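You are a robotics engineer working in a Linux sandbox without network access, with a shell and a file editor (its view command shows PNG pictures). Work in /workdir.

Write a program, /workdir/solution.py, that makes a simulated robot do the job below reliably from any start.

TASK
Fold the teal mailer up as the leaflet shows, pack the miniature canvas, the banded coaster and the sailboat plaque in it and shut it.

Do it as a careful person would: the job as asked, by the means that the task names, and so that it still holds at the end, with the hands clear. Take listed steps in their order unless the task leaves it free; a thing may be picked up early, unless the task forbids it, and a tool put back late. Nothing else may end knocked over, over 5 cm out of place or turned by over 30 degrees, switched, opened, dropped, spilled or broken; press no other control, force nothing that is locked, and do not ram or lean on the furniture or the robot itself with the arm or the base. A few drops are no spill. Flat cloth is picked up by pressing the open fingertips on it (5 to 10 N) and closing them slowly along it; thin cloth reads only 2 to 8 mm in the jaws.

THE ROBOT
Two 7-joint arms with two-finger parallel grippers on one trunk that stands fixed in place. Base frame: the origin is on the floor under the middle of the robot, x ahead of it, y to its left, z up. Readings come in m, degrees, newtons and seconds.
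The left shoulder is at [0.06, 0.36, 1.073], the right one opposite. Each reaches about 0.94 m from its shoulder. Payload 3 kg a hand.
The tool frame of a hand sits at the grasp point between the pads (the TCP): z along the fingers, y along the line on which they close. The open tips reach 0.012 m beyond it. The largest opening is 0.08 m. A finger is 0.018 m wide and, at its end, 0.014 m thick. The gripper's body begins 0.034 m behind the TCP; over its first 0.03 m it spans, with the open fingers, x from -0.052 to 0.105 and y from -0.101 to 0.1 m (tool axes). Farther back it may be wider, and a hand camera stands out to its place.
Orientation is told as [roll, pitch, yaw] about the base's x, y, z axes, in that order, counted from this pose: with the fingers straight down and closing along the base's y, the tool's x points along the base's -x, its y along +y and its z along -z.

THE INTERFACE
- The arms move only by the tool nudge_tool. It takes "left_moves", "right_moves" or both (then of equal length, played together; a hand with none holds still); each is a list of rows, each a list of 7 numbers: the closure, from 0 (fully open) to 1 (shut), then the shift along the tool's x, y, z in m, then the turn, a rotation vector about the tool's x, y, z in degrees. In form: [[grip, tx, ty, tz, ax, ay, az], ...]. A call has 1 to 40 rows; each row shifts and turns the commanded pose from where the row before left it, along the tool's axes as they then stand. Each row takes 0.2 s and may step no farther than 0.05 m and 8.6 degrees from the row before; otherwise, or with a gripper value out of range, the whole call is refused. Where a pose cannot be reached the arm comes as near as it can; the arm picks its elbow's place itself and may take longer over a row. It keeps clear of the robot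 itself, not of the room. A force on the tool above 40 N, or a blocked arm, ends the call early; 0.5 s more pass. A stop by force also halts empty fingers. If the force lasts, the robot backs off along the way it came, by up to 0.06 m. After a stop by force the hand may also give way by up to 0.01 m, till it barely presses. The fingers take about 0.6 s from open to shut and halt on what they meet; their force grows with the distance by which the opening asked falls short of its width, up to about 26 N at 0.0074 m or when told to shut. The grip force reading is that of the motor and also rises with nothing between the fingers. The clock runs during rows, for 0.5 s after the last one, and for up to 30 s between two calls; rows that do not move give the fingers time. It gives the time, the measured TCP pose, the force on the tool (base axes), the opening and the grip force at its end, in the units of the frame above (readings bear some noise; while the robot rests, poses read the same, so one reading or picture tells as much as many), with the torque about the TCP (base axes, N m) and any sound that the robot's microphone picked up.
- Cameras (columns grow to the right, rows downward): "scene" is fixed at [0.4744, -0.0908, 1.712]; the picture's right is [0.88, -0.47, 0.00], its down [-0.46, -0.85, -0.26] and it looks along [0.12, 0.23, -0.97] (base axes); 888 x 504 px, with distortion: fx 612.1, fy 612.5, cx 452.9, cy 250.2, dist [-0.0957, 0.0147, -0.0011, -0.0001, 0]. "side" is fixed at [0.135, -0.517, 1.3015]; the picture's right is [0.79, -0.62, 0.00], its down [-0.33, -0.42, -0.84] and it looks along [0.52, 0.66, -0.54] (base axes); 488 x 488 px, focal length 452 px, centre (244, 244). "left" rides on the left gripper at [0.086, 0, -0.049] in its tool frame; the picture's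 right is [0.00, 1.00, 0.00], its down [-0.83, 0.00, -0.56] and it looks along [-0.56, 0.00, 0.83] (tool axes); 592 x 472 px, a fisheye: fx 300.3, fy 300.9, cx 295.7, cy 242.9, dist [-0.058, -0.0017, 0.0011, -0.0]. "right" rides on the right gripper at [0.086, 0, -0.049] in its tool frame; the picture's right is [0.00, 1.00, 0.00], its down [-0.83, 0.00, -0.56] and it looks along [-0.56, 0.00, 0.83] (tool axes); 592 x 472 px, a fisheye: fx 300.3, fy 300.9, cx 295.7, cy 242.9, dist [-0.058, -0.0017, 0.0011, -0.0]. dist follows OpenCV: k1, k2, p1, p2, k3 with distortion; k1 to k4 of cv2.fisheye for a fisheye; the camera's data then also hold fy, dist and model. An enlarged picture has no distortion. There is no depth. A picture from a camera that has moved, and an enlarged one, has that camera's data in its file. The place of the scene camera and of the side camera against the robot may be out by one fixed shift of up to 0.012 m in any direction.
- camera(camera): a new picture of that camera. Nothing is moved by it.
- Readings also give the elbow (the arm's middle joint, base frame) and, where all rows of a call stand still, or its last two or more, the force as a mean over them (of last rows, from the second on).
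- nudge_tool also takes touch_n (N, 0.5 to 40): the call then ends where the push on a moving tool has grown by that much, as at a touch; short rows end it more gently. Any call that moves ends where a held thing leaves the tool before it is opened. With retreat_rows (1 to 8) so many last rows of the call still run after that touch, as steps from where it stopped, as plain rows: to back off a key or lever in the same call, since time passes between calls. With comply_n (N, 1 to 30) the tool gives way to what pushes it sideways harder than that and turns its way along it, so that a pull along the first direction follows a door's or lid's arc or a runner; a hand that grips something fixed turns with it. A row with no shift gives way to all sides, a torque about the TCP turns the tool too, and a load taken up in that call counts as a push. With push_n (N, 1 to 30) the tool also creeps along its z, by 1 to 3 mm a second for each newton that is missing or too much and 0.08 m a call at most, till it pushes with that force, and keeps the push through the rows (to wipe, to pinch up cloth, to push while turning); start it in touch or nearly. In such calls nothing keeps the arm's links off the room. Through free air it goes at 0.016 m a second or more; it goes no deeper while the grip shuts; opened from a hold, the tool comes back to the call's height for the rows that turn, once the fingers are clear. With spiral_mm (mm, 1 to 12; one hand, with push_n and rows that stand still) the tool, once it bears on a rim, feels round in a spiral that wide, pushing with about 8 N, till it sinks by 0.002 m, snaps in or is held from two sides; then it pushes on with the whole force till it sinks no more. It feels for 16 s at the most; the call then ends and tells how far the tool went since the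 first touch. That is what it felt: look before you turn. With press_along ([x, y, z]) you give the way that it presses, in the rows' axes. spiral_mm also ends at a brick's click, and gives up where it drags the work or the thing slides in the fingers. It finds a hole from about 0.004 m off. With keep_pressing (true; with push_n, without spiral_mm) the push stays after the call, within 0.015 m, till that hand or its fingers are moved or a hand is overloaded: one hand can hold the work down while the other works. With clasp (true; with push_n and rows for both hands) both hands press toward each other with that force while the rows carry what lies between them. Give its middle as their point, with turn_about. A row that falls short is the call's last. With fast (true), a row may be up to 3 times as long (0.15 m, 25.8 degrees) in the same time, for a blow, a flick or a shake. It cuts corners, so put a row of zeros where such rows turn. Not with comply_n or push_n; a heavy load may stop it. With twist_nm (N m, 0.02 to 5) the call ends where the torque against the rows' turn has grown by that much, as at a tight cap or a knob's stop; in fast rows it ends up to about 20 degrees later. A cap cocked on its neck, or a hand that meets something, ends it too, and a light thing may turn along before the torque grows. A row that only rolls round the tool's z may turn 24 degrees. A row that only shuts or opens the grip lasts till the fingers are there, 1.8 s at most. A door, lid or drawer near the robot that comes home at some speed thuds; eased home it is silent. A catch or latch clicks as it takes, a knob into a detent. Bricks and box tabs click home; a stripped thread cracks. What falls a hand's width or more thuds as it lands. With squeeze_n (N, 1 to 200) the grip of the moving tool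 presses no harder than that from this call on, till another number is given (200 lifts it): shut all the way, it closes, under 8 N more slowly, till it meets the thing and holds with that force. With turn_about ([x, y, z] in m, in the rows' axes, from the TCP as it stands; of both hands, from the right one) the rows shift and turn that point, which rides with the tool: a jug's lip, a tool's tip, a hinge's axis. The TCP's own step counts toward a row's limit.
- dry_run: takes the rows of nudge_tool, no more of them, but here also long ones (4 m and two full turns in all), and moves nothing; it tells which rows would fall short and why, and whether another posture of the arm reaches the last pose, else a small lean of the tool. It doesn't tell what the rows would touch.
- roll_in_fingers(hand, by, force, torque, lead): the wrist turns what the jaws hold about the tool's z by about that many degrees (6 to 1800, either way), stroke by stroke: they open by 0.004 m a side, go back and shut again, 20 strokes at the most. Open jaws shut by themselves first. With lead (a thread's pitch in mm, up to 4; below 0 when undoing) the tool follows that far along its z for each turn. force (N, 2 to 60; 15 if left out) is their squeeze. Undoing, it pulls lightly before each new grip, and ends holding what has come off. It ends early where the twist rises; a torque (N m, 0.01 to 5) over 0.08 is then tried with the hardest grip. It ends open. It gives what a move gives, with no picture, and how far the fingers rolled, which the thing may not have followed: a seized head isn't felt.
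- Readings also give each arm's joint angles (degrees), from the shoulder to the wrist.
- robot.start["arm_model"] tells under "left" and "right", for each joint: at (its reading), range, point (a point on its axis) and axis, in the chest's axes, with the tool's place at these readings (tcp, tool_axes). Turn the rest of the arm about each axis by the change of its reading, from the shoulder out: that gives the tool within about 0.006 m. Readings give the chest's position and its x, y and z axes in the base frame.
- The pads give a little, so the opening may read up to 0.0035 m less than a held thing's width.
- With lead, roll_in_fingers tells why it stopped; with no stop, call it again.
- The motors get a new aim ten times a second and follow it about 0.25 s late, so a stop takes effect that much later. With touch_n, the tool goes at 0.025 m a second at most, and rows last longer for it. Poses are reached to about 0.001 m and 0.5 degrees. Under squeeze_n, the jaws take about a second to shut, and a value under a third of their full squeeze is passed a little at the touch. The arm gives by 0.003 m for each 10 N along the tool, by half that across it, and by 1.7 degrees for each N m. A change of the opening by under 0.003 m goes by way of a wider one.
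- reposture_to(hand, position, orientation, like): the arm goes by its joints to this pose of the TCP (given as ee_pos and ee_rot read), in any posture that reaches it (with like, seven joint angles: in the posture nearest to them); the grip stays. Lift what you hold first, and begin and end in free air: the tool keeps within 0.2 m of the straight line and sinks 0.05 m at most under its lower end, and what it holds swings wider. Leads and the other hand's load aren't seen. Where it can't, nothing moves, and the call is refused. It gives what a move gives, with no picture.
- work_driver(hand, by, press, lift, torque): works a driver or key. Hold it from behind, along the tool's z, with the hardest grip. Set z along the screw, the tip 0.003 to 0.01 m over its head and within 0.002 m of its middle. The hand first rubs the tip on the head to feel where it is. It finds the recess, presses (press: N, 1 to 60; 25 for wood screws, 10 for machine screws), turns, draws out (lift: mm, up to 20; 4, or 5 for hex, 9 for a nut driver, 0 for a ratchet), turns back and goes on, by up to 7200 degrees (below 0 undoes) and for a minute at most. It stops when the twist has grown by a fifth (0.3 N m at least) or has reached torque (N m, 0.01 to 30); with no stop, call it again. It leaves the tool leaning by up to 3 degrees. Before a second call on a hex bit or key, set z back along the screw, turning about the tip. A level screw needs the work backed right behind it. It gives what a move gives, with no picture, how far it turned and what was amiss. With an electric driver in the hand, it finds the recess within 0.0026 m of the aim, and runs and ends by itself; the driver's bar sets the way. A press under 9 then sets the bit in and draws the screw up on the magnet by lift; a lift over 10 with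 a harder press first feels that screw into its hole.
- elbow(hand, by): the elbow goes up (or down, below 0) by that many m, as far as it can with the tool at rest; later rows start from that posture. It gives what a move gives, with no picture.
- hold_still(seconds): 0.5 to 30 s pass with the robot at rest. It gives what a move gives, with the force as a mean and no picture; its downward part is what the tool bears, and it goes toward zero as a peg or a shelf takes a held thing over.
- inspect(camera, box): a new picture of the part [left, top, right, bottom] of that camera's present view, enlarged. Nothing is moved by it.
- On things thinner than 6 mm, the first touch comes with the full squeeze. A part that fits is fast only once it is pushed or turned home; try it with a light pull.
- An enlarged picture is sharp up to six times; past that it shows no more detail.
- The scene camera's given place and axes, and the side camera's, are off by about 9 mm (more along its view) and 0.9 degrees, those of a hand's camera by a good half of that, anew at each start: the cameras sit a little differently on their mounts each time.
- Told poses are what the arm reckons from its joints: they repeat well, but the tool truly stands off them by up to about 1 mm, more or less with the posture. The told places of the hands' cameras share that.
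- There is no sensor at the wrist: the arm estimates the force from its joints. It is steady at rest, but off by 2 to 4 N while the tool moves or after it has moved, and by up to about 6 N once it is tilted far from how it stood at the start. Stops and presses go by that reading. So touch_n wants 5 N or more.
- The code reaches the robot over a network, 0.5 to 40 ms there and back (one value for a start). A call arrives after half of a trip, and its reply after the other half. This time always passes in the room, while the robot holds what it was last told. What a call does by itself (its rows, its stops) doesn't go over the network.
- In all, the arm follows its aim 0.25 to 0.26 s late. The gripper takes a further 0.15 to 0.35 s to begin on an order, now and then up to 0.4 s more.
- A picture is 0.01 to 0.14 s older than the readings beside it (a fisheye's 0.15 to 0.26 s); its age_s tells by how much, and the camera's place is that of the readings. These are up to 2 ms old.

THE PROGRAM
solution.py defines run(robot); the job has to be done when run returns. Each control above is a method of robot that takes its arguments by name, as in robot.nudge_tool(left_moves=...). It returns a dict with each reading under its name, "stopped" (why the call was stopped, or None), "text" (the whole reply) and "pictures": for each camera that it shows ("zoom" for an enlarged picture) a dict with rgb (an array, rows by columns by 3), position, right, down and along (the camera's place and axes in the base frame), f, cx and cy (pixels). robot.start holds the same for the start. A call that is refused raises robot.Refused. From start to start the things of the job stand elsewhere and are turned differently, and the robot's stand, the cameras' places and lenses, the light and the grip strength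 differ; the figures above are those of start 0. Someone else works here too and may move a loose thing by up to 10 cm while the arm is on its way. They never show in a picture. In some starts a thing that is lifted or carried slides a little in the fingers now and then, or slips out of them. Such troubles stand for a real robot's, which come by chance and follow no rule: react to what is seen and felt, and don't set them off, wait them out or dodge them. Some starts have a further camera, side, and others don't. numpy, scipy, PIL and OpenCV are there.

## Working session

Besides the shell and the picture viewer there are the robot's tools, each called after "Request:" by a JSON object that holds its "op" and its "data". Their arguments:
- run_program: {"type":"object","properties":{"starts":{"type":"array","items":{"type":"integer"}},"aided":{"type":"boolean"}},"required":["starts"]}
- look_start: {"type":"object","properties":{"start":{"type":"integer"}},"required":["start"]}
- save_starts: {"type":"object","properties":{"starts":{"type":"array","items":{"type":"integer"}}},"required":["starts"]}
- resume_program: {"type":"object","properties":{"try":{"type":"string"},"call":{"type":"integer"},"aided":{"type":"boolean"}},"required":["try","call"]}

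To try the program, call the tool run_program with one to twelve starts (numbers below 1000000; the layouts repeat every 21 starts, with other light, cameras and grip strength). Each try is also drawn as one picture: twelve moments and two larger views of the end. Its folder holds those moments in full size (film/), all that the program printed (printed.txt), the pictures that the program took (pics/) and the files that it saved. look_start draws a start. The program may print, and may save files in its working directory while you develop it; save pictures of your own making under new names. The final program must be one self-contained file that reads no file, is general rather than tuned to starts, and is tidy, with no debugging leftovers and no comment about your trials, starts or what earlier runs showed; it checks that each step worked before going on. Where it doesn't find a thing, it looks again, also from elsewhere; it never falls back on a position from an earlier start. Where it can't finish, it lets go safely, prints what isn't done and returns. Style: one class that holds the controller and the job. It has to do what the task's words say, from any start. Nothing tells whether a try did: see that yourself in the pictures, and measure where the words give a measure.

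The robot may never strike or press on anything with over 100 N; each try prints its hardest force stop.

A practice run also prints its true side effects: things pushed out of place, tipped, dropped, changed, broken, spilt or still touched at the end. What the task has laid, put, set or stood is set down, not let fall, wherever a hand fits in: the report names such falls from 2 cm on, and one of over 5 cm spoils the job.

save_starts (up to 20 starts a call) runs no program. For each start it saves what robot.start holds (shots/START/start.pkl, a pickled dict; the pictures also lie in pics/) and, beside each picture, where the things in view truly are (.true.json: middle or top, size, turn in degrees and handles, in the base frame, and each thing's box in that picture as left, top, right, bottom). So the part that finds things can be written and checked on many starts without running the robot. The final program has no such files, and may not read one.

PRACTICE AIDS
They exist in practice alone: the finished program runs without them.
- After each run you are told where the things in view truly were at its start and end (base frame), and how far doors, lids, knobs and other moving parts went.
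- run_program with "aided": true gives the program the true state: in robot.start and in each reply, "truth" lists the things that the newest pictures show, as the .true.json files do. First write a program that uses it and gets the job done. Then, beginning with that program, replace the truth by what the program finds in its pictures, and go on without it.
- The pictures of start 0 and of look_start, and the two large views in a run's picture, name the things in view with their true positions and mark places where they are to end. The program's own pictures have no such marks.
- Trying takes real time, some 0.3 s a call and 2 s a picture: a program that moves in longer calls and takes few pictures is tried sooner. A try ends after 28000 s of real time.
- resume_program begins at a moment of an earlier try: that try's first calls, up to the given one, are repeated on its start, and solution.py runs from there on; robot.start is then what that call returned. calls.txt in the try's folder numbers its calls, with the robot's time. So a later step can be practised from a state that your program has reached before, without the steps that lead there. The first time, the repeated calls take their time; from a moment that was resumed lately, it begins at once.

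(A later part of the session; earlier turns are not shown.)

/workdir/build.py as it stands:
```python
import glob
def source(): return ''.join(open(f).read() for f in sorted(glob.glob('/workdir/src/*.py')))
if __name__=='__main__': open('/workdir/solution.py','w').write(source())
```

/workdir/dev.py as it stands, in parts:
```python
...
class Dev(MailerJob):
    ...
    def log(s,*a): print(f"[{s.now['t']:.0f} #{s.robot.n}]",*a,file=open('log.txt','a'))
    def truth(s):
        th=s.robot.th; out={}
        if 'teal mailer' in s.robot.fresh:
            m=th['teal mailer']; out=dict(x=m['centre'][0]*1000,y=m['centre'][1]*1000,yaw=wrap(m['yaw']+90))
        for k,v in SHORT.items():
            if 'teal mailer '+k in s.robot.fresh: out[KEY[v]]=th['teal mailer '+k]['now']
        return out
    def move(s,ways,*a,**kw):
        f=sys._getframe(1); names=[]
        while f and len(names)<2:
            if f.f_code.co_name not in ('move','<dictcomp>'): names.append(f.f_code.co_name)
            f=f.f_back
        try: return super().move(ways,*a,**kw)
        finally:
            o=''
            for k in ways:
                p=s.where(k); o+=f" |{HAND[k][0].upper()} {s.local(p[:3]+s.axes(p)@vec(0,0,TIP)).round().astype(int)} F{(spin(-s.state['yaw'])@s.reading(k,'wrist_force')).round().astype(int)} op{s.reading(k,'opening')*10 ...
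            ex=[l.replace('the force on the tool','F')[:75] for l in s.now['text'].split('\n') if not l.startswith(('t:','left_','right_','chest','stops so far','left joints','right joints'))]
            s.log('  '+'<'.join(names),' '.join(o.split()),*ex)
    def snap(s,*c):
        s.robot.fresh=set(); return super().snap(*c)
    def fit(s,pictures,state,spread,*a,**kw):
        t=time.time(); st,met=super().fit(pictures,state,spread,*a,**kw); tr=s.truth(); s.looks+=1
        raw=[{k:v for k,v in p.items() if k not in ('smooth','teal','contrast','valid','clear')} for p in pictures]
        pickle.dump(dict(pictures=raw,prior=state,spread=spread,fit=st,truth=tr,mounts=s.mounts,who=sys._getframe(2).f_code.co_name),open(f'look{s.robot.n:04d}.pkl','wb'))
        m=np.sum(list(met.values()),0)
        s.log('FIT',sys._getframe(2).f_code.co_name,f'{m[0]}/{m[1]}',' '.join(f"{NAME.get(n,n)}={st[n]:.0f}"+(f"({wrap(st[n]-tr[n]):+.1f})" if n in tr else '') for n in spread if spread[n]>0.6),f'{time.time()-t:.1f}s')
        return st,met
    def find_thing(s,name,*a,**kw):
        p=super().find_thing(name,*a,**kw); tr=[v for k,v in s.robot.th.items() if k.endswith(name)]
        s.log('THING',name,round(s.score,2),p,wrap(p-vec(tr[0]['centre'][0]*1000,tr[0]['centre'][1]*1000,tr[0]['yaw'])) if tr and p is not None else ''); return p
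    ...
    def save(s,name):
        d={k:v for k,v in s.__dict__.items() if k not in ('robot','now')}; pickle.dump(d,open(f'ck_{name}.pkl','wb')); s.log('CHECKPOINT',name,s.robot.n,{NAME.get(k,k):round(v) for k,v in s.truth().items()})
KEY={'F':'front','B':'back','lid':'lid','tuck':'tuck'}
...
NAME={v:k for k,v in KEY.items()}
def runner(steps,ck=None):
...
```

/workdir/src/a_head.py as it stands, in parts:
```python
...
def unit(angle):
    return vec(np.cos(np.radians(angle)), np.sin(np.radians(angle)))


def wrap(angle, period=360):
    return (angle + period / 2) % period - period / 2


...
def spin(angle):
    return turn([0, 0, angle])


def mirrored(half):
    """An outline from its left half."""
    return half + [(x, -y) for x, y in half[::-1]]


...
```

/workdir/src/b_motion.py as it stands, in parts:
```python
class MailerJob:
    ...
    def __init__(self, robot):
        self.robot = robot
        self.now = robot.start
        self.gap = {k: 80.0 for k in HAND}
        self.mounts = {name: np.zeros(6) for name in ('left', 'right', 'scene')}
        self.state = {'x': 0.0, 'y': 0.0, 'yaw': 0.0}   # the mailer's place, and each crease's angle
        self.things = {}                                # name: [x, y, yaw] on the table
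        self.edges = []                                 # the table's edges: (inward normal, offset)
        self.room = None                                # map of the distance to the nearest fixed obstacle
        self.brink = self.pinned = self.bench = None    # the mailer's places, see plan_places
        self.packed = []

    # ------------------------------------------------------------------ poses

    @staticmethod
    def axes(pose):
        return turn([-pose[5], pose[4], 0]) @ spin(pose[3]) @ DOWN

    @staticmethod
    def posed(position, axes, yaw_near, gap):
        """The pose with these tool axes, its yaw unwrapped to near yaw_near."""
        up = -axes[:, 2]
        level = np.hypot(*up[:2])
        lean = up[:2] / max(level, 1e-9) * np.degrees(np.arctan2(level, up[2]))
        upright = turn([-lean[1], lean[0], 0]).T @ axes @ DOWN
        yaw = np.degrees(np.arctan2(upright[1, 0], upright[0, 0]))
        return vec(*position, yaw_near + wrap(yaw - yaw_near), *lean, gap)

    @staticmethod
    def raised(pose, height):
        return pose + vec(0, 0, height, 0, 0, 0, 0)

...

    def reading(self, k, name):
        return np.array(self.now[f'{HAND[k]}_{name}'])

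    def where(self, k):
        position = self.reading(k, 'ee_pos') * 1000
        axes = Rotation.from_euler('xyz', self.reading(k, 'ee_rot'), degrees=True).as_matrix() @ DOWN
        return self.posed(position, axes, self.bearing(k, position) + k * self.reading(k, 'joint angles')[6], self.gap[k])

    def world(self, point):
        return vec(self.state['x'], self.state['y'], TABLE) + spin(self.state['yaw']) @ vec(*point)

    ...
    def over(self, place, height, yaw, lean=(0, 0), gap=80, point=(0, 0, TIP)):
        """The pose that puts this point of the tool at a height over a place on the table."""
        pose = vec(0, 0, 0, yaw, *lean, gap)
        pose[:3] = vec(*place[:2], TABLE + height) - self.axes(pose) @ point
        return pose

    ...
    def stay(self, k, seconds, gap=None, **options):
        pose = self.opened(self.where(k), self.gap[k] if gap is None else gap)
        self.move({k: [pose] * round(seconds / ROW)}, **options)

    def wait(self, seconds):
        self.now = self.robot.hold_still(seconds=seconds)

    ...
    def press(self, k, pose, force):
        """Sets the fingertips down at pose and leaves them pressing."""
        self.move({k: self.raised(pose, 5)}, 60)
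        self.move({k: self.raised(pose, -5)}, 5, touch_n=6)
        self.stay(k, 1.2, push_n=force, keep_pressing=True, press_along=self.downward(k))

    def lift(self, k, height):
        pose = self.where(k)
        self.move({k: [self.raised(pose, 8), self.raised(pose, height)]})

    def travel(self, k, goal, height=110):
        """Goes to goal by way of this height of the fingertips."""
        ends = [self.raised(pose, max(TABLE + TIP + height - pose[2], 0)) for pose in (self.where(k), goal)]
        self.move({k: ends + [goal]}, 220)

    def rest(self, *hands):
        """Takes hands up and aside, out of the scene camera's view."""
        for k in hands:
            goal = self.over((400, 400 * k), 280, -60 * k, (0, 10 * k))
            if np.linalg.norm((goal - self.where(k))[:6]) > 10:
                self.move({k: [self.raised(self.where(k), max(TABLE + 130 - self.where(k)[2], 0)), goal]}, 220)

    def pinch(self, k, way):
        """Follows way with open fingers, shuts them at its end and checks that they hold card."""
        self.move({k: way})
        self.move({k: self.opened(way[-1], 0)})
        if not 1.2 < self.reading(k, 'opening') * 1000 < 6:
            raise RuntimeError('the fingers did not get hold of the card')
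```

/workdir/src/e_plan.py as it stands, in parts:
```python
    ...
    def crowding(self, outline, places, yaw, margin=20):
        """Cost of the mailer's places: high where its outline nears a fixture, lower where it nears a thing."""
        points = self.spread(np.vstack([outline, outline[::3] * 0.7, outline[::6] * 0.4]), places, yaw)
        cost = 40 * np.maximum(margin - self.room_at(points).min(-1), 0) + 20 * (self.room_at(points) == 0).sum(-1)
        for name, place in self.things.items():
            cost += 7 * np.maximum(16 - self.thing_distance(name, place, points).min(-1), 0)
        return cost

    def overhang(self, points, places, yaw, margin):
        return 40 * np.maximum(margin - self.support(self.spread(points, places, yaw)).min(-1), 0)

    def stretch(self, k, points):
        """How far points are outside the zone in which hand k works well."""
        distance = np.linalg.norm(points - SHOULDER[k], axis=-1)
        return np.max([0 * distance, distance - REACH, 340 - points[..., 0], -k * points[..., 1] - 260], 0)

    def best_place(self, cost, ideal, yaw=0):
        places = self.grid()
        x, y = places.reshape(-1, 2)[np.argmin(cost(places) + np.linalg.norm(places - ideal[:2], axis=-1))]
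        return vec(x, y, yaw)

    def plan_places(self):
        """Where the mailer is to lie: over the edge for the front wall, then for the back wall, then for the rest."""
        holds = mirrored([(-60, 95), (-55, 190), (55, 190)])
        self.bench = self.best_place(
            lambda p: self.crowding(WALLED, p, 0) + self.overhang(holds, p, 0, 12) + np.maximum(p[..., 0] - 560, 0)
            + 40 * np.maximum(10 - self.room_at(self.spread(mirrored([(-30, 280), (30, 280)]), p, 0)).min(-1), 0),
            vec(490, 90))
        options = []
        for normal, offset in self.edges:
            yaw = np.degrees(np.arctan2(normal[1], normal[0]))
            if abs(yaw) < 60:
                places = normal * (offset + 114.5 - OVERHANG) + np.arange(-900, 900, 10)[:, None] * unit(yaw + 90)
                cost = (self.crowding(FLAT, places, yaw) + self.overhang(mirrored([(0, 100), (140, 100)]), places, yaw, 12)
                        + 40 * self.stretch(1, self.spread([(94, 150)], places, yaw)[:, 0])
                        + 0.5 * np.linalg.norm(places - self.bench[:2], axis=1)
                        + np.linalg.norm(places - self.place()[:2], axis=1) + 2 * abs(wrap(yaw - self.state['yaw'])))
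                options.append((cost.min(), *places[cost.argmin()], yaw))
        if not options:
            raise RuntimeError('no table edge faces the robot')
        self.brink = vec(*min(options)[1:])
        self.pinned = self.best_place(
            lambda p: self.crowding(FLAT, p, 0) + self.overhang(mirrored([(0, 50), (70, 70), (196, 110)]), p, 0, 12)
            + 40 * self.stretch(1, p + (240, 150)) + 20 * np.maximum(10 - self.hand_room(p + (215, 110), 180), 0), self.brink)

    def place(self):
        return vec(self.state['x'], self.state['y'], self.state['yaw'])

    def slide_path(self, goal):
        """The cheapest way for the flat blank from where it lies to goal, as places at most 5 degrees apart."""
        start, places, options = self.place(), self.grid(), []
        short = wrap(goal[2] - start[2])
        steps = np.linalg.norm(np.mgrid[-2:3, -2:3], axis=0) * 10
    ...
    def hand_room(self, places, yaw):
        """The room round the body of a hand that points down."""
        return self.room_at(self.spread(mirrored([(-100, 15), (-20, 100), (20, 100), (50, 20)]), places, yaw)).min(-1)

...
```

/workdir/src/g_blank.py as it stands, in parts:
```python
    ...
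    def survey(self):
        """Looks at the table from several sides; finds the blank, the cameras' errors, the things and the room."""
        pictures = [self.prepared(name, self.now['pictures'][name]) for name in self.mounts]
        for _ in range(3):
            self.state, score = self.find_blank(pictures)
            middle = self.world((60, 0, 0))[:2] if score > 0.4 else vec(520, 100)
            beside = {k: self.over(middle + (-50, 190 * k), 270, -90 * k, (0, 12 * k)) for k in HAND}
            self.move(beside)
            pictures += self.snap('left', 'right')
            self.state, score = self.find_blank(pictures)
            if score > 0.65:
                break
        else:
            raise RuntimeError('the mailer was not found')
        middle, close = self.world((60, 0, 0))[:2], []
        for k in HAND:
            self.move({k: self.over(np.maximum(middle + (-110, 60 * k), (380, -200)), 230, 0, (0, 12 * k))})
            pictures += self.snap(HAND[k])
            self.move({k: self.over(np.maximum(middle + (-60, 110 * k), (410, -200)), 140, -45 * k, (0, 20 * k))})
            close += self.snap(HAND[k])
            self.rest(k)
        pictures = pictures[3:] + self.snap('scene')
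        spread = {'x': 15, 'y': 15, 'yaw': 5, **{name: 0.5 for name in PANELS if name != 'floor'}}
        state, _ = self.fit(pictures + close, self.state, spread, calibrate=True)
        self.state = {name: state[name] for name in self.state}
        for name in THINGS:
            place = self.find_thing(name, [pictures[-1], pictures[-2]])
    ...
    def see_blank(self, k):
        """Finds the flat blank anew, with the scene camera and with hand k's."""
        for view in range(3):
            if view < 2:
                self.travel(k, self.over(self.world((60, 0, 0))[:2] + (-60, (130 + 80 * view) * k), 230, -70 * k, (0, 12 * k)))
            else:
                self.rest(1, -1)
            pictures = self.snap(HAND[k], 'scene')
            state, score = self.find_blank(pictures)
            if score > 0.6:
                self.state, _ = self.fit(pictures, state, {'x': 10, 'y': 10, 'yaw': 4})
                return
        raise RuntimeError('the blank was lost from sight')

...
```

```bash
cd /workdir; cat >> src/c_sight.py <<'E'

    def measure(self, cameras, expected=None, drift=6):
        """Measures the mailer's place and creases; expected gives the likely angles of those just worked on."""
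        expected = expected or {}
        pictures = self.snap(*cameras)
        state = {**self.state, **{name: angles[0] for name, angles in expected.items()}}
        spread = {'x': drift, 'y': drift, 'yaw': drift / 2, **{
            name: 15 if name in expected else 4 if name in self.state else 0.5 for name in PANELS if name != 'floor'}}

        def attempt(start):
            fitted, met = self.fit(pictures, start, spread)
            hits, count = np.sum(list(met.values()), 0)
            return hits / max(count, 200), {name: fitted[name] for name in start}

        share, state = attempt(state)
        for name, angles in expected.items():
            for angle in angles[1:]:
                other, guess = attempt({**state, name: angle})
                if other > share + 0.015:
                    share, state = other, guess
        if share > 0.35:
            self.state = state
        return share > 0.35

    def viewpoint(self, k, height=190, x=-30):
        return self.pose((x, 180 * k, height), -90 * k, (0, 15 * k), 80)

    def look(self, hands, expected=None, drift=6, height=190):
        """Takes these hands beside the mailer and measures it, from other places if need be."""
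        for x, extra in ((-30, 0), (-70, 40), (0, 80)):
            self.move({k: self.viewpoint(k, height + extra, x) for k in hands})
            if self.measure([HAND[k] for k in hands] + ['scene'], expected, drift):
                return
            drift += 10
        raise RuntimeError('the mailer was lost from sight')
E
cat > src/h_walls.py <<'E'

    # ------------------------------------------------------------------ front wall, back wall and ears

    def wall_push(self, angle, y, lean, gap, radius):
        """The right hand's near fingertip on the outside of the front wall, when that is folded by angle."""
        x, z = vec(-56.5, 1.5) + radius * unit(180 - angle) + 1.5 * unit(270 - angle)
        return self.pose((x, y, z), 90, lean, gap, (0, gap / 2, TIP))

    def wall_grip(self, k, lean=0, gap=0, radius=46, y=58):
        """Hand k's fingers about the front wall, which leans in by lean."""
        x, z = vec(-56.5, 1.5) + radius * unit(90 - lean)
        return self.pose((x, y * k, z), -90 * k, (lean, 15 * k), gap, (0, 0, 0))

    def take_wall(self, k):
        """Pinches the front wall and sets it upright."""
        lean = self.state['front'] - 90
        self.pinch(k, [self.wall_grip(k, lean, 50, 115), self.wall_grip(k, lean, 50)])
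        self.move({k: self.wall_grip(k)}, 60)

    def slide_by_wall(self, k, place):
        """Slides the mailer, held by its front wall, to a place."""
        way = []
        for x, y, yaw in np.linspace(self.place(), place, 6)[1:]:
            self.state.update(x=x, y=y, yaw=yaw)
            way.append(self.wall_grip(k))
        self.move({k: way}, 70, 20)

    def hold_down(self, k, force):
        """Presses on side k's inner wall, which lies flat."""
        pose = self.pose((0, 178 * k, CARD), -90 * k, (0, 15 * k), 80, (9, 0, TIP))
        self.move({k: self.raised(pose, 60)})
        self.press(k, pose, force)

    def raise_front(self):
        """Hooks the overhanging front wall with a pad and overfolds it, while the left hand holds the blank."""
        def edge(angle, out=0, up=0):
            x, z = vec(-54.5 - out, up - 6.5) + 58 * unit(180 - angle) + 1.5 * unit(270 - angle)
            return self.pose((x + 3.5 * max(0, 1 - angle / 70), -45, z), 90, (-14, -angle / 20), 80, (0, 40, TIP))

        hold = self.pose((94, 68, CARD), -90, (0, 22), 80, (9, 0, TIP))
        self.move({1: self.raised(hold, 110), -1: self.viewpoint(-1)})
        self.move({1: self.raised(hold, 40)})
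        self.press(1, hold, 16)
        self.look([-1], {'front': (0,)})
        for _ in range(3):
            start = self.state['front'] if self.state['front'] > 8 else 0
            self.move({-1: [edge(start, 15, 80), edge(start, 15, 12)]})
            self.move({-1: edge(start, 13)}, 30)
            self.move({-1: edge(start)}, 20)
            way = [self.where(-1) + edge(start + 10) - edge(start)] + [edge(a) for a in np.arange(start + 20, 101, 10)]
            self.move({-1: way + [self.wall_push(a, -45, (-14, -5), 80, 48) for a in (115, 130, 140, 146)]}, 60)
            self.wait(5)
            way = [self.wall_push(a, -45, (-14, -5), 80, 48) for a in (120, 100, 80, 60)]
            self.move({-1: way + [self.raised(way[-1], 50)]}, 120)
            self.look([-1], {'front': (80, 50, 25, 0)})
            if self.state['front'] > 65:
                return
        raise RuntimeError('the front wall did not stay up')

    def raise_back(self):
        """Pins the lid to the table and swings the floor over it, which creases the back wall."""
        def swung(angle, lean, radius):
            offset = vec(113.1, 0) + radius * unit(180 - angle)
            return self.wall_grip(-1, lean) + vec(*(spin(self.state['yaw']) @ (offset[0], 0, offset[1])), 0, 0, 0, 0)

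        self.take_wall(-1)
        self.lift(1, 90)
        self.move({1: self.viewpoint(1, 150)})
        self.slide_by_wall(-1, self.pinned)
        pin = self.pose((196, 98, CARD), -180, (8, 12), 0, (9, -14, TIP))
        self.move({1: [self.pose((170, 130, 100), -135, (5, 15)), self.raised(pin, 50)]})
        self.press(1, pin, 16)
        self.move({-1: [swung(a, max(0, 0.3 * (a - 70)), 114) for a in range(10, 141, 10)]}, 80)
        self.wait(5)
        self.move({-1: [swung(a, 0.3 * (a - 70), 114) for a in range(130, 89, -10)]}, 100)
        self.move({1: [self.raised(self.where(1), 10), self.pose((215, 140, 70), -180, (8, 12)),
                       self.pose((190, 270, 200), -130, (0, 10))]})
        self.move({-1: [swung(a, -a * (90 - a) / 90, 115) for a in range(80, -1, -10)]}, 80)
        self.move({-1: self.raised(self.wall_grip(-1), 3)}, 80)
        self.move({1: self.viewpoint(1, 200, 20)})
        self.slide_by_wall(-1, self.bench)
        self.look([1], {'front': (90,), 'back': (67, 45, 0), 'lid': (0, 20)})
        if self.state['back'] < 50:
            raise RuntimeError('the back wall did not stay up')

    def crease_front(self):
        """Presses the front wall, which was bent back as a handle, down once more."""
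        def push(angle, radius=48):
            return self.wall_push(angle, 22, (-22, -8), 50, radius)

        self.hold_down(1, 25)
        self.move({-1: [self.wall_grip(-1, -22), self.wall_grip(-1, -22, 50)]})
        self.move({-1: [self.raised(push(25, 52), 8), push(40, 52)]})
        self.move({-1: [push(a, 54 - 0.06 * a) for a in (60, 75, 90, 105, 120, 132, 142)]}, 100)
        inward = self.axes(self.where(-1)).T @ spin(self.state['yaw']) @ (0.5, 0, -0.87)
        self.stay(-1, 5, push_n=10, press_along=inward.tolist())
        self.move({-1: [push(a) for a in (130, 110, 90, 70)] + [self.raised(push(70), 60)]}, 120)
        self.look([-1], {'front': (83, 55)})
        if self.state['front'] < 68:
            raise RuntimeError('the front wall did not stay up')

    def ear_axes(self, wall, k, angle):
        """An ear's corner at the floor, and the ways up its crease, along it and out of its outer face."""
        end, (cos, sin) = 1 if wall == 'back' else -1, unit(self.state[wall])
        inward, side = vec(-end * sin, 0, cos), vec(0, k, 0)
        along, out = np.array([unit(angle), unit(angle - 90)]) @ [side, inward]
        return vec(56.5 * end, 90 * k, 1.5), vec(end * cos, 0, sin), along, out

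    def ear_push(self, wall, k, angle, radius, height, yaw, lean, gap=0, away=0, lifted=0):
        """A finger of hand k against the outside of an ear that is folded by angle."""
        corner, up, along, out = self.ear_axes(wall, k, angle)
        bulk = abs(self.axes(vec(0, 0, 0, yaw, *lean)).T @ out) @ (9, 7 if gap else 14, 4)
        return self.pose(corner + height * up + radius * along + (1.5 + away + bulk) * out, yaw, lean, gap,
                         (0, k * (gap / 2 + 7) if gap else 0, TIP - 4 + lifted))

    def fold_ear(self, wall, k):
        if wall == 'back':
            steps = ((0, -72, -7, 30), (25, -65, -7, 32), (50, -50, -10, 32), (75, -42, -8, 28), (100, -30, -10, 22), (118, -24, -12, 18))
            way = [(a, 42 - 0.06 * a, 37, yaw * k, (x, y * k), 60) for a, yaw, x, y in steps]
        else:
            way = [(a, 38 - 0.04 * a, 32, 0, (0, 12 * k), 0) for a in (0, 25, 50, 75, 95, 108)]
        for _ in range(3):
            self.move({k: [self.ear_push(wall, k, *way[0], 10, lifted) for lifted in (70, 0)]})
            self.move({k: [self.ear_push(wall, k, *step) for step in way]}, 60)
            self.wait(3)
            self.move({k: [self.ear_push(wall, k, *step) for step in way[4:1:-1]] + [self.ear_push(wall, k, *way[2], 0, 60)]}, 100)
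            self.look([k], {(f'{wall} ear', k): (67, 35, 0)}, 3)
            if self.state[f'{wall} ear', k] > 52:
                return
        raise RuntimeError(f'a {wall} ear did not stay folded')

    def fold_ears(self):
        for k in (-1, 1):
            if k == 1:
                self.lift(1, 80)
                self.look([1, -1])
                self.hold_down(-1, 16)
                self.look([1], drift=3)
            self.fold_ear('back', k)
            self.fold_ear('front', k)
        self.lift(-1, 80)
        self.look([1, -1])
E
python3 - <<'E'
s=open('/workdir/dev.py').read()
a=s.index("    def fit(s,"); b=s.index("    def find_thing")
s=s[:a]+'''    cheat=True
    def measure(s,cameras,expected=None,drift=6):
        prior=dict(s.state); t=time.time(); ok=super().measure(cameras,expected,drift); tr=s.truth(); st=s.state
        f=sys._getframe(1); who=f.f_back.f_code.co_name if f.f_code.co_name=='look' else f.f_code.co_name
        raw=[{k:v for k,v in p.items() if k not in ('smooth','teal','contrast','valid','clear')} for p in s.last]
        pickle.dump(dict(pictures=raw,prior=prior,expected=expected,drift=drift,fit=st,truth=tr,mounts=s.mounts,who=who),open(f'look{s.robot.n:04d}.pkl','wb'))
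        s.log('FIT',who,ok,' '.join(f"{NAME.get(n,n)}={st[n]:.0f}"+(f"({wrap(st[n]-tr[n]):+.0f})" if n in tr else '') for n in st),f'{time.time()-t:.1f}s')
        if s.cheat and tr: s.state={**prior,**st,**{n:v for n,v in tr.items() if n in st or n in (expected or {})}}; return True
        return ok
'''+s[b:]
s=s.replace("s.robot.fresh=set(); return super().snap(*c)","s.robot.fresh=set(); s.last=super().snap(*c); return s.last").replace("if k not in ('robot','now')","if k not in ('robot','now','last')")
open('/workdir/dev.py','w').write(s)
E
cat > solution.py <<'E'
import sys; sys.path.insert(0,'/workdir')
import dev
run=dev.runner(['survey','clear_way','slide_to_brink','raise_front','raise_back','crease_front','fold_ears'])
E
python3 -c "import dev"
cat > lg.sh <<'E'
#!/bin/bash
# lg.sh RUN [n]: fits and stops, then the last n lines
f=/workdir/runs/$1/log.txt; grep -E "FIT|PLAN|limit|reach|blocked" $f | grep -v "^ " | sed 's/ q\[[^]]*\]//g' | tail -${3:-100} | cut -c1-230; echo ...; grep "^\[" $f | tail -${2:-0} | cut -c1-230
E
chmod +x lg.sh
```

```text
(no output)
```

Request:
{"op": "run_program", "data": {"starts": [11,15], "aided": true}}

```text
start 11: the program ran to its end; ended at 97 s after 60 calls; force stops 0; side effects: mailer front is still touched; mailer left dust is still touched; picture: runs/096_start11/film.png
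truly, at the start (base frame, m): teal mailer middle [0.391, 0.138, 0.741], turned -91.0 degrees; miniature canvas middle [0.67, -0.128, 0.748], turned -156.0 degrees; teal mailer inside top [0.395, 0.138, 0.743], turned -91.0 degrees; banded coaster middle [0.64, -0.042, 0.748], turned 84.0 degrees; sailboat plaque middle [0.455, -0.146, 0.749], turned 91.0 degrees; teal mailer left back ear middle [0.478, 0.251, 0.741], turned to 0.0 degrees (shut 90.0, open 0.0); teal mailer left lid wing middle [0.564, 0.238, 0.741], turned to 0.0 degrees (shut 90.0, open 0.0); teal mailer left wall top middle [0.394, 0.293, 0.741], turned to 0.0 degrees (shut 90.0, open 0.0); teal mailer left outer wall middle [0.394, 0.261, 0.741], turned to -0.0 degrees (shut 90.0, open 0.0); teal mailer left inner wall middle [0.395, 0.325, 0.741], turned to 0.0 degrees (shut 90.0, open 0.0); teal mailer back wall middle [0.476, 0.136, 0.741], turned to -0.0 degrees (shut 90.0, open 0.0); teal mailer lid middle [0.56, 0.134, 0.741], turned to -0.0 degrees (shut 90.0, open 0.0); holed disc middle [0.535, 0.459, 0.75], turned -90.0 degrees; teal mailer tuck flap middle [0.64, 0.132, 0.741], turned to -0.0 degrees (shut 90.0, open 0.0); top knob middle [0.37, 0.464, 0.76], turned -90.0 degrees; teal mailer left front ear middle [0.309, 0.255, 0.741], turned to -0.0 degrees (shut 90.0, open 0.0)
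truly, at the end (base frame, m): teal mailer middle [0.451, 0.139, 0.795], turned -89.0 degrees; miniature canvas middle [0.67, -0.128, 0.748], turned -156.0 degrees; teal mailer inside top [0.451, 0.139, 0.791], turned -89.0 degrees; banded coaster middle [0.64, -0.042, 0.748], turned 84.0 degrees; sailboat plaque middle [0.455, -0.146, 0.749], turned 91.0 degrees; teal mailer left lid wing middle [0.544, 0.244, 0.741], turned to 0.0 degrees (shut 90.0, open 0.0); teal mailer right front ear middle [0.478, 0.024, 0.876], turned to -0.4 degrees (shut 90.0, open 0.0); teal mailer front wall middle [0.476, 0.139, 0.877], turned to -5.3 degrees (shut 90.0, open 0.0); teal mailer lid middle [0.546, 0.141, 0.741], turned to 0.4 degrees (shut 90.0, open 0.0); teal mailer tuck flap middle [0.626, 0.142, 0.742], turned to 0.2 degrees (shut 90.0, open 0.0); teal mailer left back ear middle [0.458, 0.254, 0.742], turned to 0.6 degrees (shut 90.0, open 0.0); teal mailer right outer wall middle [0.454, 0.016, 0.795], turned to 0.5 degrees (shut 90.0, open 0.0); teal mailer left outer wall middle [0.449, 0.261, 0.795], turned to 0.2 degrees (shut 90.0, open 0.0); teal mailer back wall middle [0.462, 0.139, 0.742], turned to 108.6 degrees (shut 90.0, open 0.0); teal mailer left wall top middle [0.448, 0.293, 0.795], turned to 0.3 degrees (shut 90.0, open 0.0); teal mailer right wall top middle [0.455, -0.016, 0.795], turned to -0.0 degrees (shut 90.0, open 0.0)
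truly, parts that move: teal mailer left back ear turns from 90 (shut) to 0 (open) degrees: 0 at the start, 0 to 0.6 on the way, 0.6 at the end; teal mailer left lid wing turns from 90 (shut) to 0 (open) degrees: 0 at the start, 0 to 0.2 on the way, 0 at the end; teal mailer left wall top turns from 90 (shut) to 0 (open) degrees: 0 at the start, 0 to 0.3 on the way, 0.3 at the end; teal mailer left outer wall turns from 90 (shut) to 0 (open) degrees: -0 at the start, -0 to 0.2 on the way, 0.2 at the end; teal mailer left inner wall turns from 90 (shut) to 0 (open) degrees: 0 at the start, 0 to 0 on the way, -0 at the end; teal mailer back wall turns from 90 (shut) to 0 (open) degrees: -0 at the start, -0 to 108.6 on the way, 108.6 at the end; teal mailer lid turns from 90 (shut) to 0 (open) degrees: -0 at the start, -0 to 0.4 on the way, 0.4 at the end; teal mailer tuck flap turns from 90 (shut) to 0 (open) degrees: -0 at the start, -0 to 0.2 on the way, 0.2 at the end
FAILED raise_back 97 Blocked('a pose was out of reach')

start 15: the program ran to its end; ended at 62 s after 40 calls; force stops 0; side effects: mailer is still touched; mailer lid is still touched; picture: runs/096_start15/film.png
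truly, at the start (base frame, m): teal mailer middle [0.627, 0.126, 0.741], turned -135.0 degrees; miniature canvas middle [0.643, -0.197, 0.748], turned -137.0 degrees; teal mailer inside top [0.63, 0.124, 0.743], turned -135.0 degrees; banded coaster middle [0.539, -0.149, 0.748], turned 45.0 degrees; sailboat plaque middle [0.46, -0.086, 0.749], turned 117.0 degrees; teal mailer front wall middle [0.567, 0.187, 0.741], turned to 0.0 degrees (shut 90.0, open 0.0); teal mailer left front ear middle [0.648, 0.267, 0.741], turned to -0.0 degrees (shut 90.0, open 0.0); teal mailer left outer wall middle [0.713, 0.213, 0.741], turned to -0.0 degrees (shut 90.0, open 0.0); teal mailer right front ear middle [0.486, 0.104, 0.741], turned to -0.0 degrees (shut 90.0, open 0.0); teal mailer left wall top middle [0.736, 0.236, 0.741], turned to 0.0 degrees (shut 90.0, open 0.0); teal mailer left inner wall middle [0.759, 0.259, 0.741], turned to 0.0 degrees (shut 90.0, open 0.0); teal mailer right outer wall middle [0.541, 0.04, 0.741], turned to -0.0 degrees (shut 90.0, open 0.0); teal mailer back wall middle [0.688, 0.066, 0.741], turned to -0.0 degrees (shut 90.0, open 0.0); teal mailer right lid wing middle [0.675, -0.067, 0.741], turned to 0.0 degrees (shut 90.0, open 0.0); teal mailer left back ear middle [0.768, 0.148, 0.741], turned to 0.0 degrees (shut 90.0, open 0.0); teal mailer right wall top middle [0.518, 0.017, 0.741], turned to 0.0 degrees (shut 90.0, open 0.0)
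truly, at the end (base frame, m): teal mailer middle [0.6, 0.149, 0.742], turned -137.0 degrees; miniature canvas middle [0.643, -0.197, 0.748], turned -137.0 degrees; teal mailer inside top [0.603, 0.146, 0.743], turned -137.0 degrees; banded coaster middle [0.539, -0.149, 0.748], turned 45.0 degrees; sailboat plaque middle [0.46, -0.086, 0.749], turned 117.0 degrees; teal mailer left back ear middle [0.742, 0.164, 0.742], turned to 0.0 degrees (shut 90.0, open 0.0); teal mailer back wall middle [0.658, 0.086, 0.741], turned to -0.0 degrees (shut 90.0, open 0.0); teal mailer left lid wing middle [0.791, 0.093, 0.741], turned to 0.0 degrees (shut 90.0, open 0.0); teal mailer lid middle [0.715, 0.024, 0.741], turned to 0.0 degrees (shut 90.0, open 0.0); teal mailer left outer wall middle [0.69, 0.231, 0.742], turned to 0.0 degrees (shut 90.0, open 0.0); teal mailer right front ear middle [0.459, 0.133, 0.742], turned to 0.4 degrees (shut 90.0, open 0.0); teal mailer front wall middle [0.543, 0.211, 0.742], turned to 0.0 degrees (shut 90.0, open 0.0); teal mailer left wall top middle [0.714, 0.253, 0.742], turned to 0.0 degrees (shut 90.0, open 0.0); teal mailer right outer wall middle [0.51, 0.066, 0.742], turned to -0.0 degrees (shut 90.0, open 0.0); teal mailer left inner wall middle [0.738, 0.275, 0.742], turned to -0.0 degrees (shut 90.0, open 0.0); teal mailer right wall top middle [0.486, 0.044, 0.742], turned to 0.3 degrees (shut 90.0, open 0.0)
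truly, parts that move: teal mailer front wall turns from 90 (shut) to 0 (open) degrees: 0 at the start, 0 to 0 on the way, 0 at the end; teal mailer left front ear turns from 90 (shut) to 0 (open) degrees: -0 at the start, -0 to -0 on the way, 0 at the end; teal mailer left outer wall turns from 90 (shut) to 0 (open) degrees: -0 at the start, -0 to -0 on the way, 0 at the end; teal mailer right front ear turns from 90 (shut) to 0 (open) degrees: -0 at the start, -0 to 0.4 on the way, 0.4 at the end; teal mailer left wall top turns from 90 (shut) to 0 (open) degrees: 0 at the start, 0 to 0 on the way, 0 at the end; teal mailer left inner wall turns from 90 (shut) to 0 (open) degrees: 0 at the start, 0 to 0 on the way, -0 at the end; teal mailer right outer wall turns from 90 (shut) to 0 (open) degrees: -0 at the start, -0 to -0 on the way, -0 at the end; teal mailer back wall turns from 90 (shut) to 0 (open) degrees: -0 at the start, -0 to -0 on the way, -0 at the end
FAILED raise_front 62 Blocked('a pose was out of reach')
```

```bash
cd /workdir; ./lg.sh 096_start11 4; ./lg.sh 096_start15 4; tail -3 runs/096_start11/calls.txt; cat arm.py | head -40
```

```text
[24 #20] PLAN [389.3004 137.1273  -1.2057] [366.5 140.    0. ] [370. 140.   0.] [470. 120.   0.]
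[54 #39] FIT raise_front True x=368(-1) y=141(-1) yaw=1(+0) F=0 4.4s
[73 #49] FIT raise_front True x=377(-0) y=139(-1) yaw=5(-0) F=78(+0) 4.6s
[97 #60]   raise_back<<module> |R [109 -57 142] F[-1 -2 6] op2.8 right hand out of reach, approached as far as the arm can: row 23 (row 23: 
dev.Blocked: a pose was out of reach
...
[90 #58]   press<raise_back |L [187 84 6] F[-2 -1 3] op0.0 q[-132 -38 147 124 56 42 -209] stopped in row 11 (left hand): F changed by as much as was asked; the comma
[92 #59]   stay<press |L [187 84 4] F[-6 -1 15] op0.0 q[-132 -38 147 124 56 42 -209]
[97 #60]   raise_back<<module> |R [109 -57 142] F[-1 -2 6] op2.8 q[ -5 36 50 114 -10 42 -43] right hand out of reach, approached as far as the arm can: row 23 (row 23: 
[97 #60] Traceback (most recent call last):
[25 #20] PLAN [626.2369 126.7877 -44.7894] [598.4313 151.1019 -45.    ] [570. 150.   0.] [670.  80.   0.]
[60 #39] FIT raise_front True x=599(-1) y=149(+0) yaw=-47(-0) F=0 4.1s
[62 #40]   raise_front<<module> |R [-76 -68 99] F[ 0 -1 -1] op80.0 right hand out of reach, approached as far as the arm can: row 6 (row 6: th
dev.Blocked: a pose was out of reach
...
[59 #36]   look<raise_front |R [ -31 -180 190] F[-1 0 1] op80.0 q[ 14 9 32 135 -15 23 16]
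[60 #39] FIT raise_front True x=599(-1) y=149(+0) yaw=-47(-0) F=0 4.1s
[62 #40]   raise_front<<module> |R [-76 -68 99] F[ 0 -1 -1] op80.0 q[ 34 40 21 96 -34 50 30] right hand out of reach, approached as far as the arm can: row 6 (row 6: th
[62 #40] Traceback (most recent call last):
58 90.3 s nudge_tool
59 92.0 s nudge_tool
60 97.3 s nudge_tool
"""offline arm model: IK along a path, joint margins, arm-arm distance"""
import pickle
from core import *
import geo
_d=pickle.load(open('/workdir/shots/0/start.pkl','rb')); AM=_d['arm_model']; CH=A(0,0,1073)
def fk(h,q):
    m=AM[h]; R,t=np.eye(3),np.zeros(3); P=[];X=[]
    for i in range(7):
        p=np.array(m['point'][i])*1000+CH; a=np.array(m['axis'][i]); P.append(R@p+t); X.append(R@a)
        r=turn(a*(q[i]-m['at'][i])); R,t=R@r,R@(p-r@p)+t
    return R@(np.array(m['tcp'])*1000+CH)+t,R@np.array(m['tool_axes']).T,np.array(P),np.array(X)
def ik(h,pose,q):
    q=np.array(q,float); Rt=axes(pose); lo,hi=np.array(AM[h]['range']).T
    for it in range(60):
        p,R,P,X=fk(h,q); e=np.r_[(pose[:3]-p)/300,Rot.from_matrix(Rt@R.T).as_rotvec()]
        J=np.vstack([np.cross(X,p-P).T/300,X.T]); Ji=J.T@np.linalg.inv(J@J.T+1e-4*np.eye(6))
        g=np.radians(-q*A(0,0,.1,0,.03,0,0)) if it<10 else np.zeros(7)
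        d=Ji@e+g-Ji@J@g; d*=min(1,0.2/max(1e-9,np.abs(d).max())); q=np.clip(q+np.degrees(d),lo,hi)
        if np.linalg.norm(e)<1e-3 and it>=10: break
    return q,np.linalg.norm(e)*300
def solve(h,pose,q=None):
    if q is None:
        q=np.array(AM[h]['at']); p0=A(*fk(h,q)[0],0,0,0,0)
        for t in np.linspace(0,1,7)[1:-1]: q,_=ik(h,p0+(pose-p0)*t,q)
    return ik(h,pose,q)
def spheres(h,q):
    p,R,P,X=fk(h,q); z=R[:,2]; o=[(p-z*d,50) for d in (130,170,210,250)]+[(P[5]+X[5]*d,62) for d in (-50,0,50)]
    o+=[(P[5]+(P[3]-P[5])*t,68) for t in (.25,.45,.65,.85,1)]
    return o
def gap2(a,b): return min(np.linalg.norm(p-q)-r-t for p,r in spheres('left',a) for q,t in spheres('right',b))
class Sim(Core):
    def __init__(s,c=(470,80),yaw=0): s.c=A(*c,TABLE); s.yaw=yaw; s.q={}; s.p={}
    def loc(s,p): return s.local(p[:3]),spin(-s.yaw)@axes(p),p[6]
    def check(s,tag,h,p,card=None,other=True,skip=('tip',),n=2):
        s.q[h],e=solve(h,p); s.p[h]=p; o='left' if h=='right' else 'right'; lo,hi=np.array(AM[h]['range']).T
        m=np.minimum(s.q[h]-lo,hi-s.q[h]); txt=f"{tag:10s} {h[0]} "+(f"UNREACH {e:.0f} " if e>1 else '')+f"j{m.argmin()+1}:{m.min():.0f} "
        oth=s.loc(s.p[o]) if other and o in s.p else None
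        if oth: txt+=f"arms {gap2(s.q['left'],s.q['right']):.0f} "
        print(txt,*[f"{a:.0f}:{b}/{c}" for a,b,c in geo.clear(card or {},*s.loc(p),skip=skip,other=oth,n=n)])
```

```bash
cd /workdir; grep -o "^\[[^]]*\] *[a-z_<]* |L [^|]*" runs/096_start11/log.txt | sed 's/ F\[[^]]*\] op[0-9.]*//; s/stopped.*//' | cut -c1-110; python3 -c "
import pickle; m=pickle.load(open('shots/0/start.pkl','rb'))['arm_model']
for h in m: print(h,m[h]['range'] if isinstance(m[h],dict) else m[h])"
```

```text
[13 #11]   rest<survey |L [ -5 259 280] q[ 3 -34 -14 157 3 58 -70]
[32 #21]   travel<slide_to_brink |L [ 0 130 31] q[ 6 12 9 157 -51 23 -27]
[32 #22]   press<slide_to_brink |L [ 0 131 11] q[ 7 17 6 155 -57 21 -22]
[34 #23]   press<slide_to_brink |L [ 0 130 6] q[ 8 18 6 154 -58 21 -21] 
[36 #24]   stay<press |L [ 0 130 5] q[ 8 18 6 154 -58 21 -21]
[40 #26]   lift<slide_to_brink |L [-33 134 42] q[ 6 7 9 163 -49 22 -27]
[42 #27]   travel<see_blank |L [ -2 127 230] q[ 18 -31 -7 164 11 45 -66]
[48 #33]   press<raise_front |L [94 59 12] q[ 32 23 -9 143 80 24 -142]
[51 #34]   press<raise_front |L [93 60 6] q[ 32 24 -9 142 81 24 -143] 
[53 #35]   stay<press |L [93 60 6] q[ 32 24 -9 142 81 24 -143]
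[79 #53]   lift<raise_back |L [88 56 90] q[ 34 8 -13 150 60 26 -123]
[88 #57]   press<raise_back |L [187 85 12] q[-131 -38 145 124 56 43 -209]
[90 #58]   press<raise_back |L [187 84 6] q[-132 -38 147 124 56 42 -209] 
[92 #59]   stay<press |L [187 84 4] q[-132 -38 147 124 56 42 -209]
left [[-164.0, 164.0], [-99.0, 99.0], [-164.0, 164.0], [6.0, 174.0], [-164.0, 164.0], [-33.0, 179.0], [-209.0, 119.0]]
right [[-164.0, 164.0], [-99.0, 99.0], [-164.0, 164.0], [6.0, 174.0], [-164.0, 164.0], [-33.0, 179.0], [-209.0, 119.0]]
```

```bash
cd /workdir; grep -E "#(31|32|5[3-7])\]" runs/096_start11/log.txt | cut -c1-170; grep -h "over\|lift\|pull" runs/052_start11/printed.txt | cut -c1-170 | tail -4; grep -rh "out of reach" runs/05[01]*/printed.txt | cut -c60-400 | head -3
```

```text
[46 #31]   raise_front<<module> |L [ 94 60 116] F[-3 -1 0] op80.1 q[ 36 3 -16 151 53 27 -117] |R [ -30 -180 190] F[-1 -1 -1] op80.1 q[ 26 -12 23 156 33 28 -71]
[47 #32]   raise_front<<module> |L [94 60 46] F[ 0 -1 1] op80.1 q[ 34 16 -12 146 72 25 -134]
[79 #53]   lift<raise_back |L [88 56 90] F[-1 -1 0] op80.1 q[ 34 8 -13 150 60 26 -123]
[82 #54]   raise_back<<module> |L [-30 180 149] F[-2 -1 1] op80.1 q[ -43 -47 57 174 68 60 -130]
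[83 #55]   slide_by_wall<raise_back |R [-56 -55 36] F[0 1 0] op2.8 q[ 28 29 24 140 -29 2 -13]
[86 #56]   raise_back<<module> |L [187 86 56] F[-1 -1 0] op0.0 q[-120 -35 133 126 56 49 -207]
[88 #57]   press<raise_back |L [187 85 12] F[ 0 1 -1] op0.0 q[-131 -38 145 124 56 43 -209]
[34] pull |R [-57 -59 34] F[-2 1 5] op2.8 q[ 16 32 32 137 -48 8 -1] | F=90 M[0, 0, 2] 0/0
[37] over |L [188 84 67] F[-1 1 1] op0.0 q[ -1 25 13 127 14 35 -180] | M[0, 0, 2] 0/0
 -15 50 -34] err[-91.9 -2.3 43. 0.3 -13.4 0.1] | F=9 B=89 M[60, -1, 59] 0/90 right hand out of reach, approached as far as the arm can: row 19 (row 19: the arm would meet the other arm; short by 0.004 m and 1.0 degrees)
16 66 -44] err[-64.3 -6.2 39.6 0.2 -10.2 -0.8] | F=-2 B=103 M[72, 0, 57] 1/103 right hand out of reach, approached as far as the arm can: row 22 (row 22: the arm would meet the other arm; short by 0.01 m and 1.0 degrees)
```

```bash
cd /workdir; python3 - <<'E'
def sub(p,*pairs):
    s=open(p).read()
    for a,b in pairs:
        assert a in s,(p,a); s=s.replace(a,b)
    open(p,'w').write(s)
sub('dev.py',("l.replace('the force on the tool','F')[:75]","l.replace('the force on the tool','F').replace(', approached as far as the arm can','')[:130 if 'reach' in l else 60]"))
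sub('src/b_motion.py',("self.over((400, 400 * k), 280","self.over((440, 400 * k), 280"),
("    def reading(self, k, name):",'''    @staticmethod
    def unfolded(k, pose):
        """The pose moved ahead as far as the arm needs in order not to fold up."""
        nearest = SHOULDER[k][0] + np.sqrt(max(385**2 - (pose[1] - SHOULDER[k][1])**2, 0))
        return vec(max(pose[0], nearest, 360), *pose[1:])

    def reading(self, k, name):'''),
("        self.packed = []\n","        self.lead = -1                                  # the hand that works the front wall\n        self.packed = []\n"))
sub('src/c_sight.py',("return self.pose((x, 180 * k, height), -90 * k, (0, 15 * k), 80)","return self.unfolded(k, self.pose((x, 180 * k, height), -90 * k, (0, 15 * k), 80))"))
sub('src/g_blank.py',("self.over(middle + (-50, 190 * k), 270, -90 * k, (0, 12 * k))","self.unfolded(k, self.over(middle + (-50, 190 * k), 270, -90 * k, (0, 12 * k)))"),
("self.over(np.maximum(middle + (-110, 60 * k), (380, -200)), 230, 0, (0, 12 * k))","self.unfolded(k, self.over(middle + (-110, 60 * k), 230, 0, (0, 12 * k)))"),
("self.over(np.maximum(middle + (-60, 110 * k), (410, -200)), 140, -45 * k, (0, 20 * k))","self.unfolded(k, self.over(middle + (-50, 110 * k), 140, -45 * k, (0, 20 * k)))"),
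("                self.travel(k, self.over(self.world((60, 0, 0))[:2] + (-60, (130 + 80 * view) * k), 230, -70 * k, (0, 12 * k)))",
 "                spot = self.world((60, 0, 0))[:2] + (-60, (130 + 80 * view) * k)\n                self.travel(k, self.unfolded(k, self.over(spot, 230, -70 * k, (0, 12 * k))))"))
s=open('src/e_plan.py').read()
a=s.index("        options = []\n        for normal"); b=s.index("    def place(self)")
s=s[:a]+'''        options = []
        for normal, offset in self.edges:
            yaw = np.degrees(np.arctan2(normal[1], normal[0]))
            if abs(yaw) < 60:
                lead = 1 if yaw < -20 else -1
                places = normal * (offset + 114.5 - OVERHANG) + np.arange(-900, 900, 10)[:, None] * unit(yaw + 90)
                cost = (self.crowding(FLAT, places, yaw) + self.overhang(mirrored([(0, 100), (140, 100)]), places, yaw, 12)
                        + 40 * self.stretch(lead, self.spread([(160, 80 * lead)], places, yaw)[:, 0])
                        + 0.5 * np.linalg.norm(places - self.bench[:2], axis=1)
                        + np.linalg.norm(places - self.place()[:2], axis=1) + 2 * abs(wrap(yaw - self.state['yaw'])))
                options.append((cost.min(), lead, *places[cost.argmin()], yaw))
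        if not options:
            raise RuntimeError('no table edge faces the robot')
        _, self.lead, *brink = min(options)
        self.brink, yaw = vec(*brink), brink[2]

        def pinning(places):
            pin = self.spread([(225, -130 * self.lead)], places, yaw)[..., 0, :]
            return (self.crowding(FLAT, places, yaw) + self.overhang(mirrored([(0, 50), (196, 110)]), places, yaw, 12)
                    + 40 * self.stretch(-self.lead, pin) + 20 * np.maximum(5 - self.hand_room(pin, yaw + 180), 0))

        self.pinned = self.best_place(pinning, self.brink, yaw)

'''+s[b:]
open('src/e_plan.py','w').write(s)
s=open('src/h_walls.py').read()
a=s.index("    def wall_push"); b=s.index("    def wall_grip")
s=s[:a]+'''    def wall_push(self, angle, y, lean, gap, radius):
        """The lead hand's near fingertip on the outside of the front wall, when that is folded by angle."""
        k = self.lead
        x, z = vec(-56.5, 1.5) + radius * unit(180 - angle) + 1.5 * unit(270 - angle)
        return self.pose((x, y * k, z), -90 * k, (lean[0], lean[1] * k), gap, (0, -k * gap / 2, TIP))

'''+s[b:]
a=s.index("    def raise_front"); b=s.index("    def ear_axes")
s=s[:a]+'''    def raise_front(self):
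        """Hooks the overhanging front wall with a pad and overfolds it, while the other hand holds the blank."""
        def edge(angle, out=0, up=0):
            x, z = vec(-54.5 - out + 3.5 * max(0, 1 - angle / 70), up - 6.5) + 58 * unit(180 - angle) + 1.5 * unit(270 - angle)
            return self.pose((x, 45 * k, z), -90 * k, (-14, k * angle / 20), 80, (0, -40 * k, TIP))

        def push(angle):
            return self.wall_push(angle, 45, (-14, 5), 80, 48)

        k = self.lead
        hold = self.pose((94, -68 * k, CARD), 90 * k, (0, -22 * k), 80, (9, 0, TIP))
        self.move({-k: self.raised(hold, 110), k: self.viewpoint(k)})
        self.move({-k: self.raised(hold, 40)})
        self.press(-k, hold, 19)
        self.look([k], {'front': (0,)})
        for _ in range(3):
            start = self.state['front'] if self.state['front'] > 8 else 0
            self.move({k: [edge(start, 15, 80), edge(start, 15, 12)]})
            self.move({k: edge(start, 13)}, 30)
            self.move({k: edge(start)}, 20)
            way = [self.where(k) + edge(start + 10) - edge(start)] + [edge(a) for a in np.arange(start + 20, 101, 10)]
            self.move({k: way + [push(a) for a in (115, 130, 140, 146)]}, 60)
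            self.wait(5)
            self.move({k: [push(a) for a in (120, 100, 80, 60)] + [self.raised(push(60), 50)]}, 120)
            self.look([k], {'front': (80, 50, 25, 0)})
            if self.state['front'] > 65:
                return
        raise RuntimeError('the front wall did not stay up')

    def raise_back(self):
        """Pins the lid to the table and swings the floor over it, which creases the back wall."""
        def swung(angle, lean, radius):
            x, z = vec(113.1, 0) + radius * unit(180 - angle)
            return self.wall_grip(k, lean) + vec(*(spin(self.state['yaw']) @ (x, 0, z)), 0, 0, 0, 0)

        k = self.lead
        self.take_wall(k)
        self.lift(-k, 90)
        self.slide_by_wall(k, self.pinned)
        pin = self.pose((196, -98 * k, CARD), 175 * k, (8, -12 * k), 0, (9, 14 * k, TIP))
        self.move({-k: [self.pose((170, -130 * k, 100), 135 * k, (5, -15 * k)), self.raised(pin, 50)]})
        self.press(-k, pin, 16)
        self.move({k: [swung(a, max(0, 0.3 * (a - 70)), 114) for a in range(10, 141, 10)]}, 80)
        self.wait(5)
        self.move({k: [swung(a, 0.3 * (a - 70), 114) for a in range(130, 89, -10)]}, 100)
        self.move({-k: [self.raised(self.where(-k), 10), self.pose((215, -140 * k, 70), 175 * k, (8, -12 * k)),
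                        self.pose((190, -290 * k, 200), 130 * k, (0, -10 * k))]})
        self.move({k: [swung(a, -a * (90 - a) / 90, 115) for a in range(80, -1, -10)]}, 80)
        self.rest(-k)
        self.slide_by_wall(k, self.bench)
        self.look([-k], {'front': (90,), 'back': (67, 45, 0), 'lid': (0, 20)})
        if self.state['back'] < 50:
            raise RuntimeError('the back wall did not stay up')

    def crease_front(self):
        """Presses the front wall, which was bent back as a handle, down once more."""
        def push(angle, radius=48):
            return self.wall_push(angle, -22, (-22, 8), 50, radius)

        k = self.lead
        self.hold_down(-k, 25)
        self.move({k: [self.wall_grip(k, -22), self.wall_grip(k, -22, 50)]})
        self.move({k: [self.raised(push(25, 52), 8), push(40, 52)]})
        self.move({k: [push(a, 54 - 0.06 * a) for a in (60, 75, 90, 105, 120, 132, 142)]}, 100)
        inward = self.axes(self.where(k)).T @ spin(self.state['yaw']) @ (0.5, 0, -0.87)
        self.stay(k, 5, push_n=10, press_along=inward.tolist())
        self.move({k: [push(a) for a in (130, 110, 90, 70)] + [self.raised(push(70), 60)]}, 120)
        self.look([k], {'front': (83, 55)})
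        if self.state['front'] < 68:
            raise RuntimeError('the front wall did not stay up')

'''+s[b:]
a=s.index("    def fold_ears")
s=s[:a]+'''    def fold_ears(self):
        for k in (self.lead, -self.lead):
            if k != self.lead:
                self.look([k, -k])
                self.hold_down(-k, 16)
                self.look([k], drift=3)
            self.fold_ear('back', k)
            self.fold_ear('front', k)
            self.lift(-k, 80)
        self.look([1, -1])
'''
open('src/h_walls.py','w').write(s)
open('ed.py','w').write('''def sub(p,*pairs):
    p='/workdir/'+p; s=open(p).read()
    for a,b in pairs:
        assert a in s,(p,a); s=s.replace(a,b)
    open(p,'w').write(s)
def cut(p,a,b,new):
    p='/workdir/'+p; s=open(p).read(); i=s.index(a); j=s.index(b,i+1) if b else len(s); open(p,'w').write(s[:i]+new+s[j:])
''')
E
python3 t.py 5 15 18 19 4 10 | cut -c1-140
```

```text
5 0.92 0.93:4 0.76:3 0.86:1 [542.  28. -44.] [530.  120.  -44.5] [670.  10.   0.] ['coaster', 'plaque']
15 0.96 0.93:5 0.75:5 0.86:5 [599. 155. -44.] [600.  150.  -44.5] [670.  80.   0.] []
18 0.94 0.92:0 0.00:- 0.84:2 [572. 125. -44.] [640.  170.  -44.5] [640.  50.   0.] ['plaque', 'canvas']
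19 0.95 0.89:9 0.79:9 0.86:8 [576.  60.   0.] [580. 120.   0.] [570. 120.   0.] ['coaster', 'plaque']
4 0.93 0.86:2 0.75:3 0.86:2 [366. 170.   0.] [370. 170.   0.] [500. 100.   0.] []
10 0.90 0.89:3 0.78:2 0.86:3 [364. 160.   0.] [420. 190.   0.] [440. 160.   0.] ['coaster']
```

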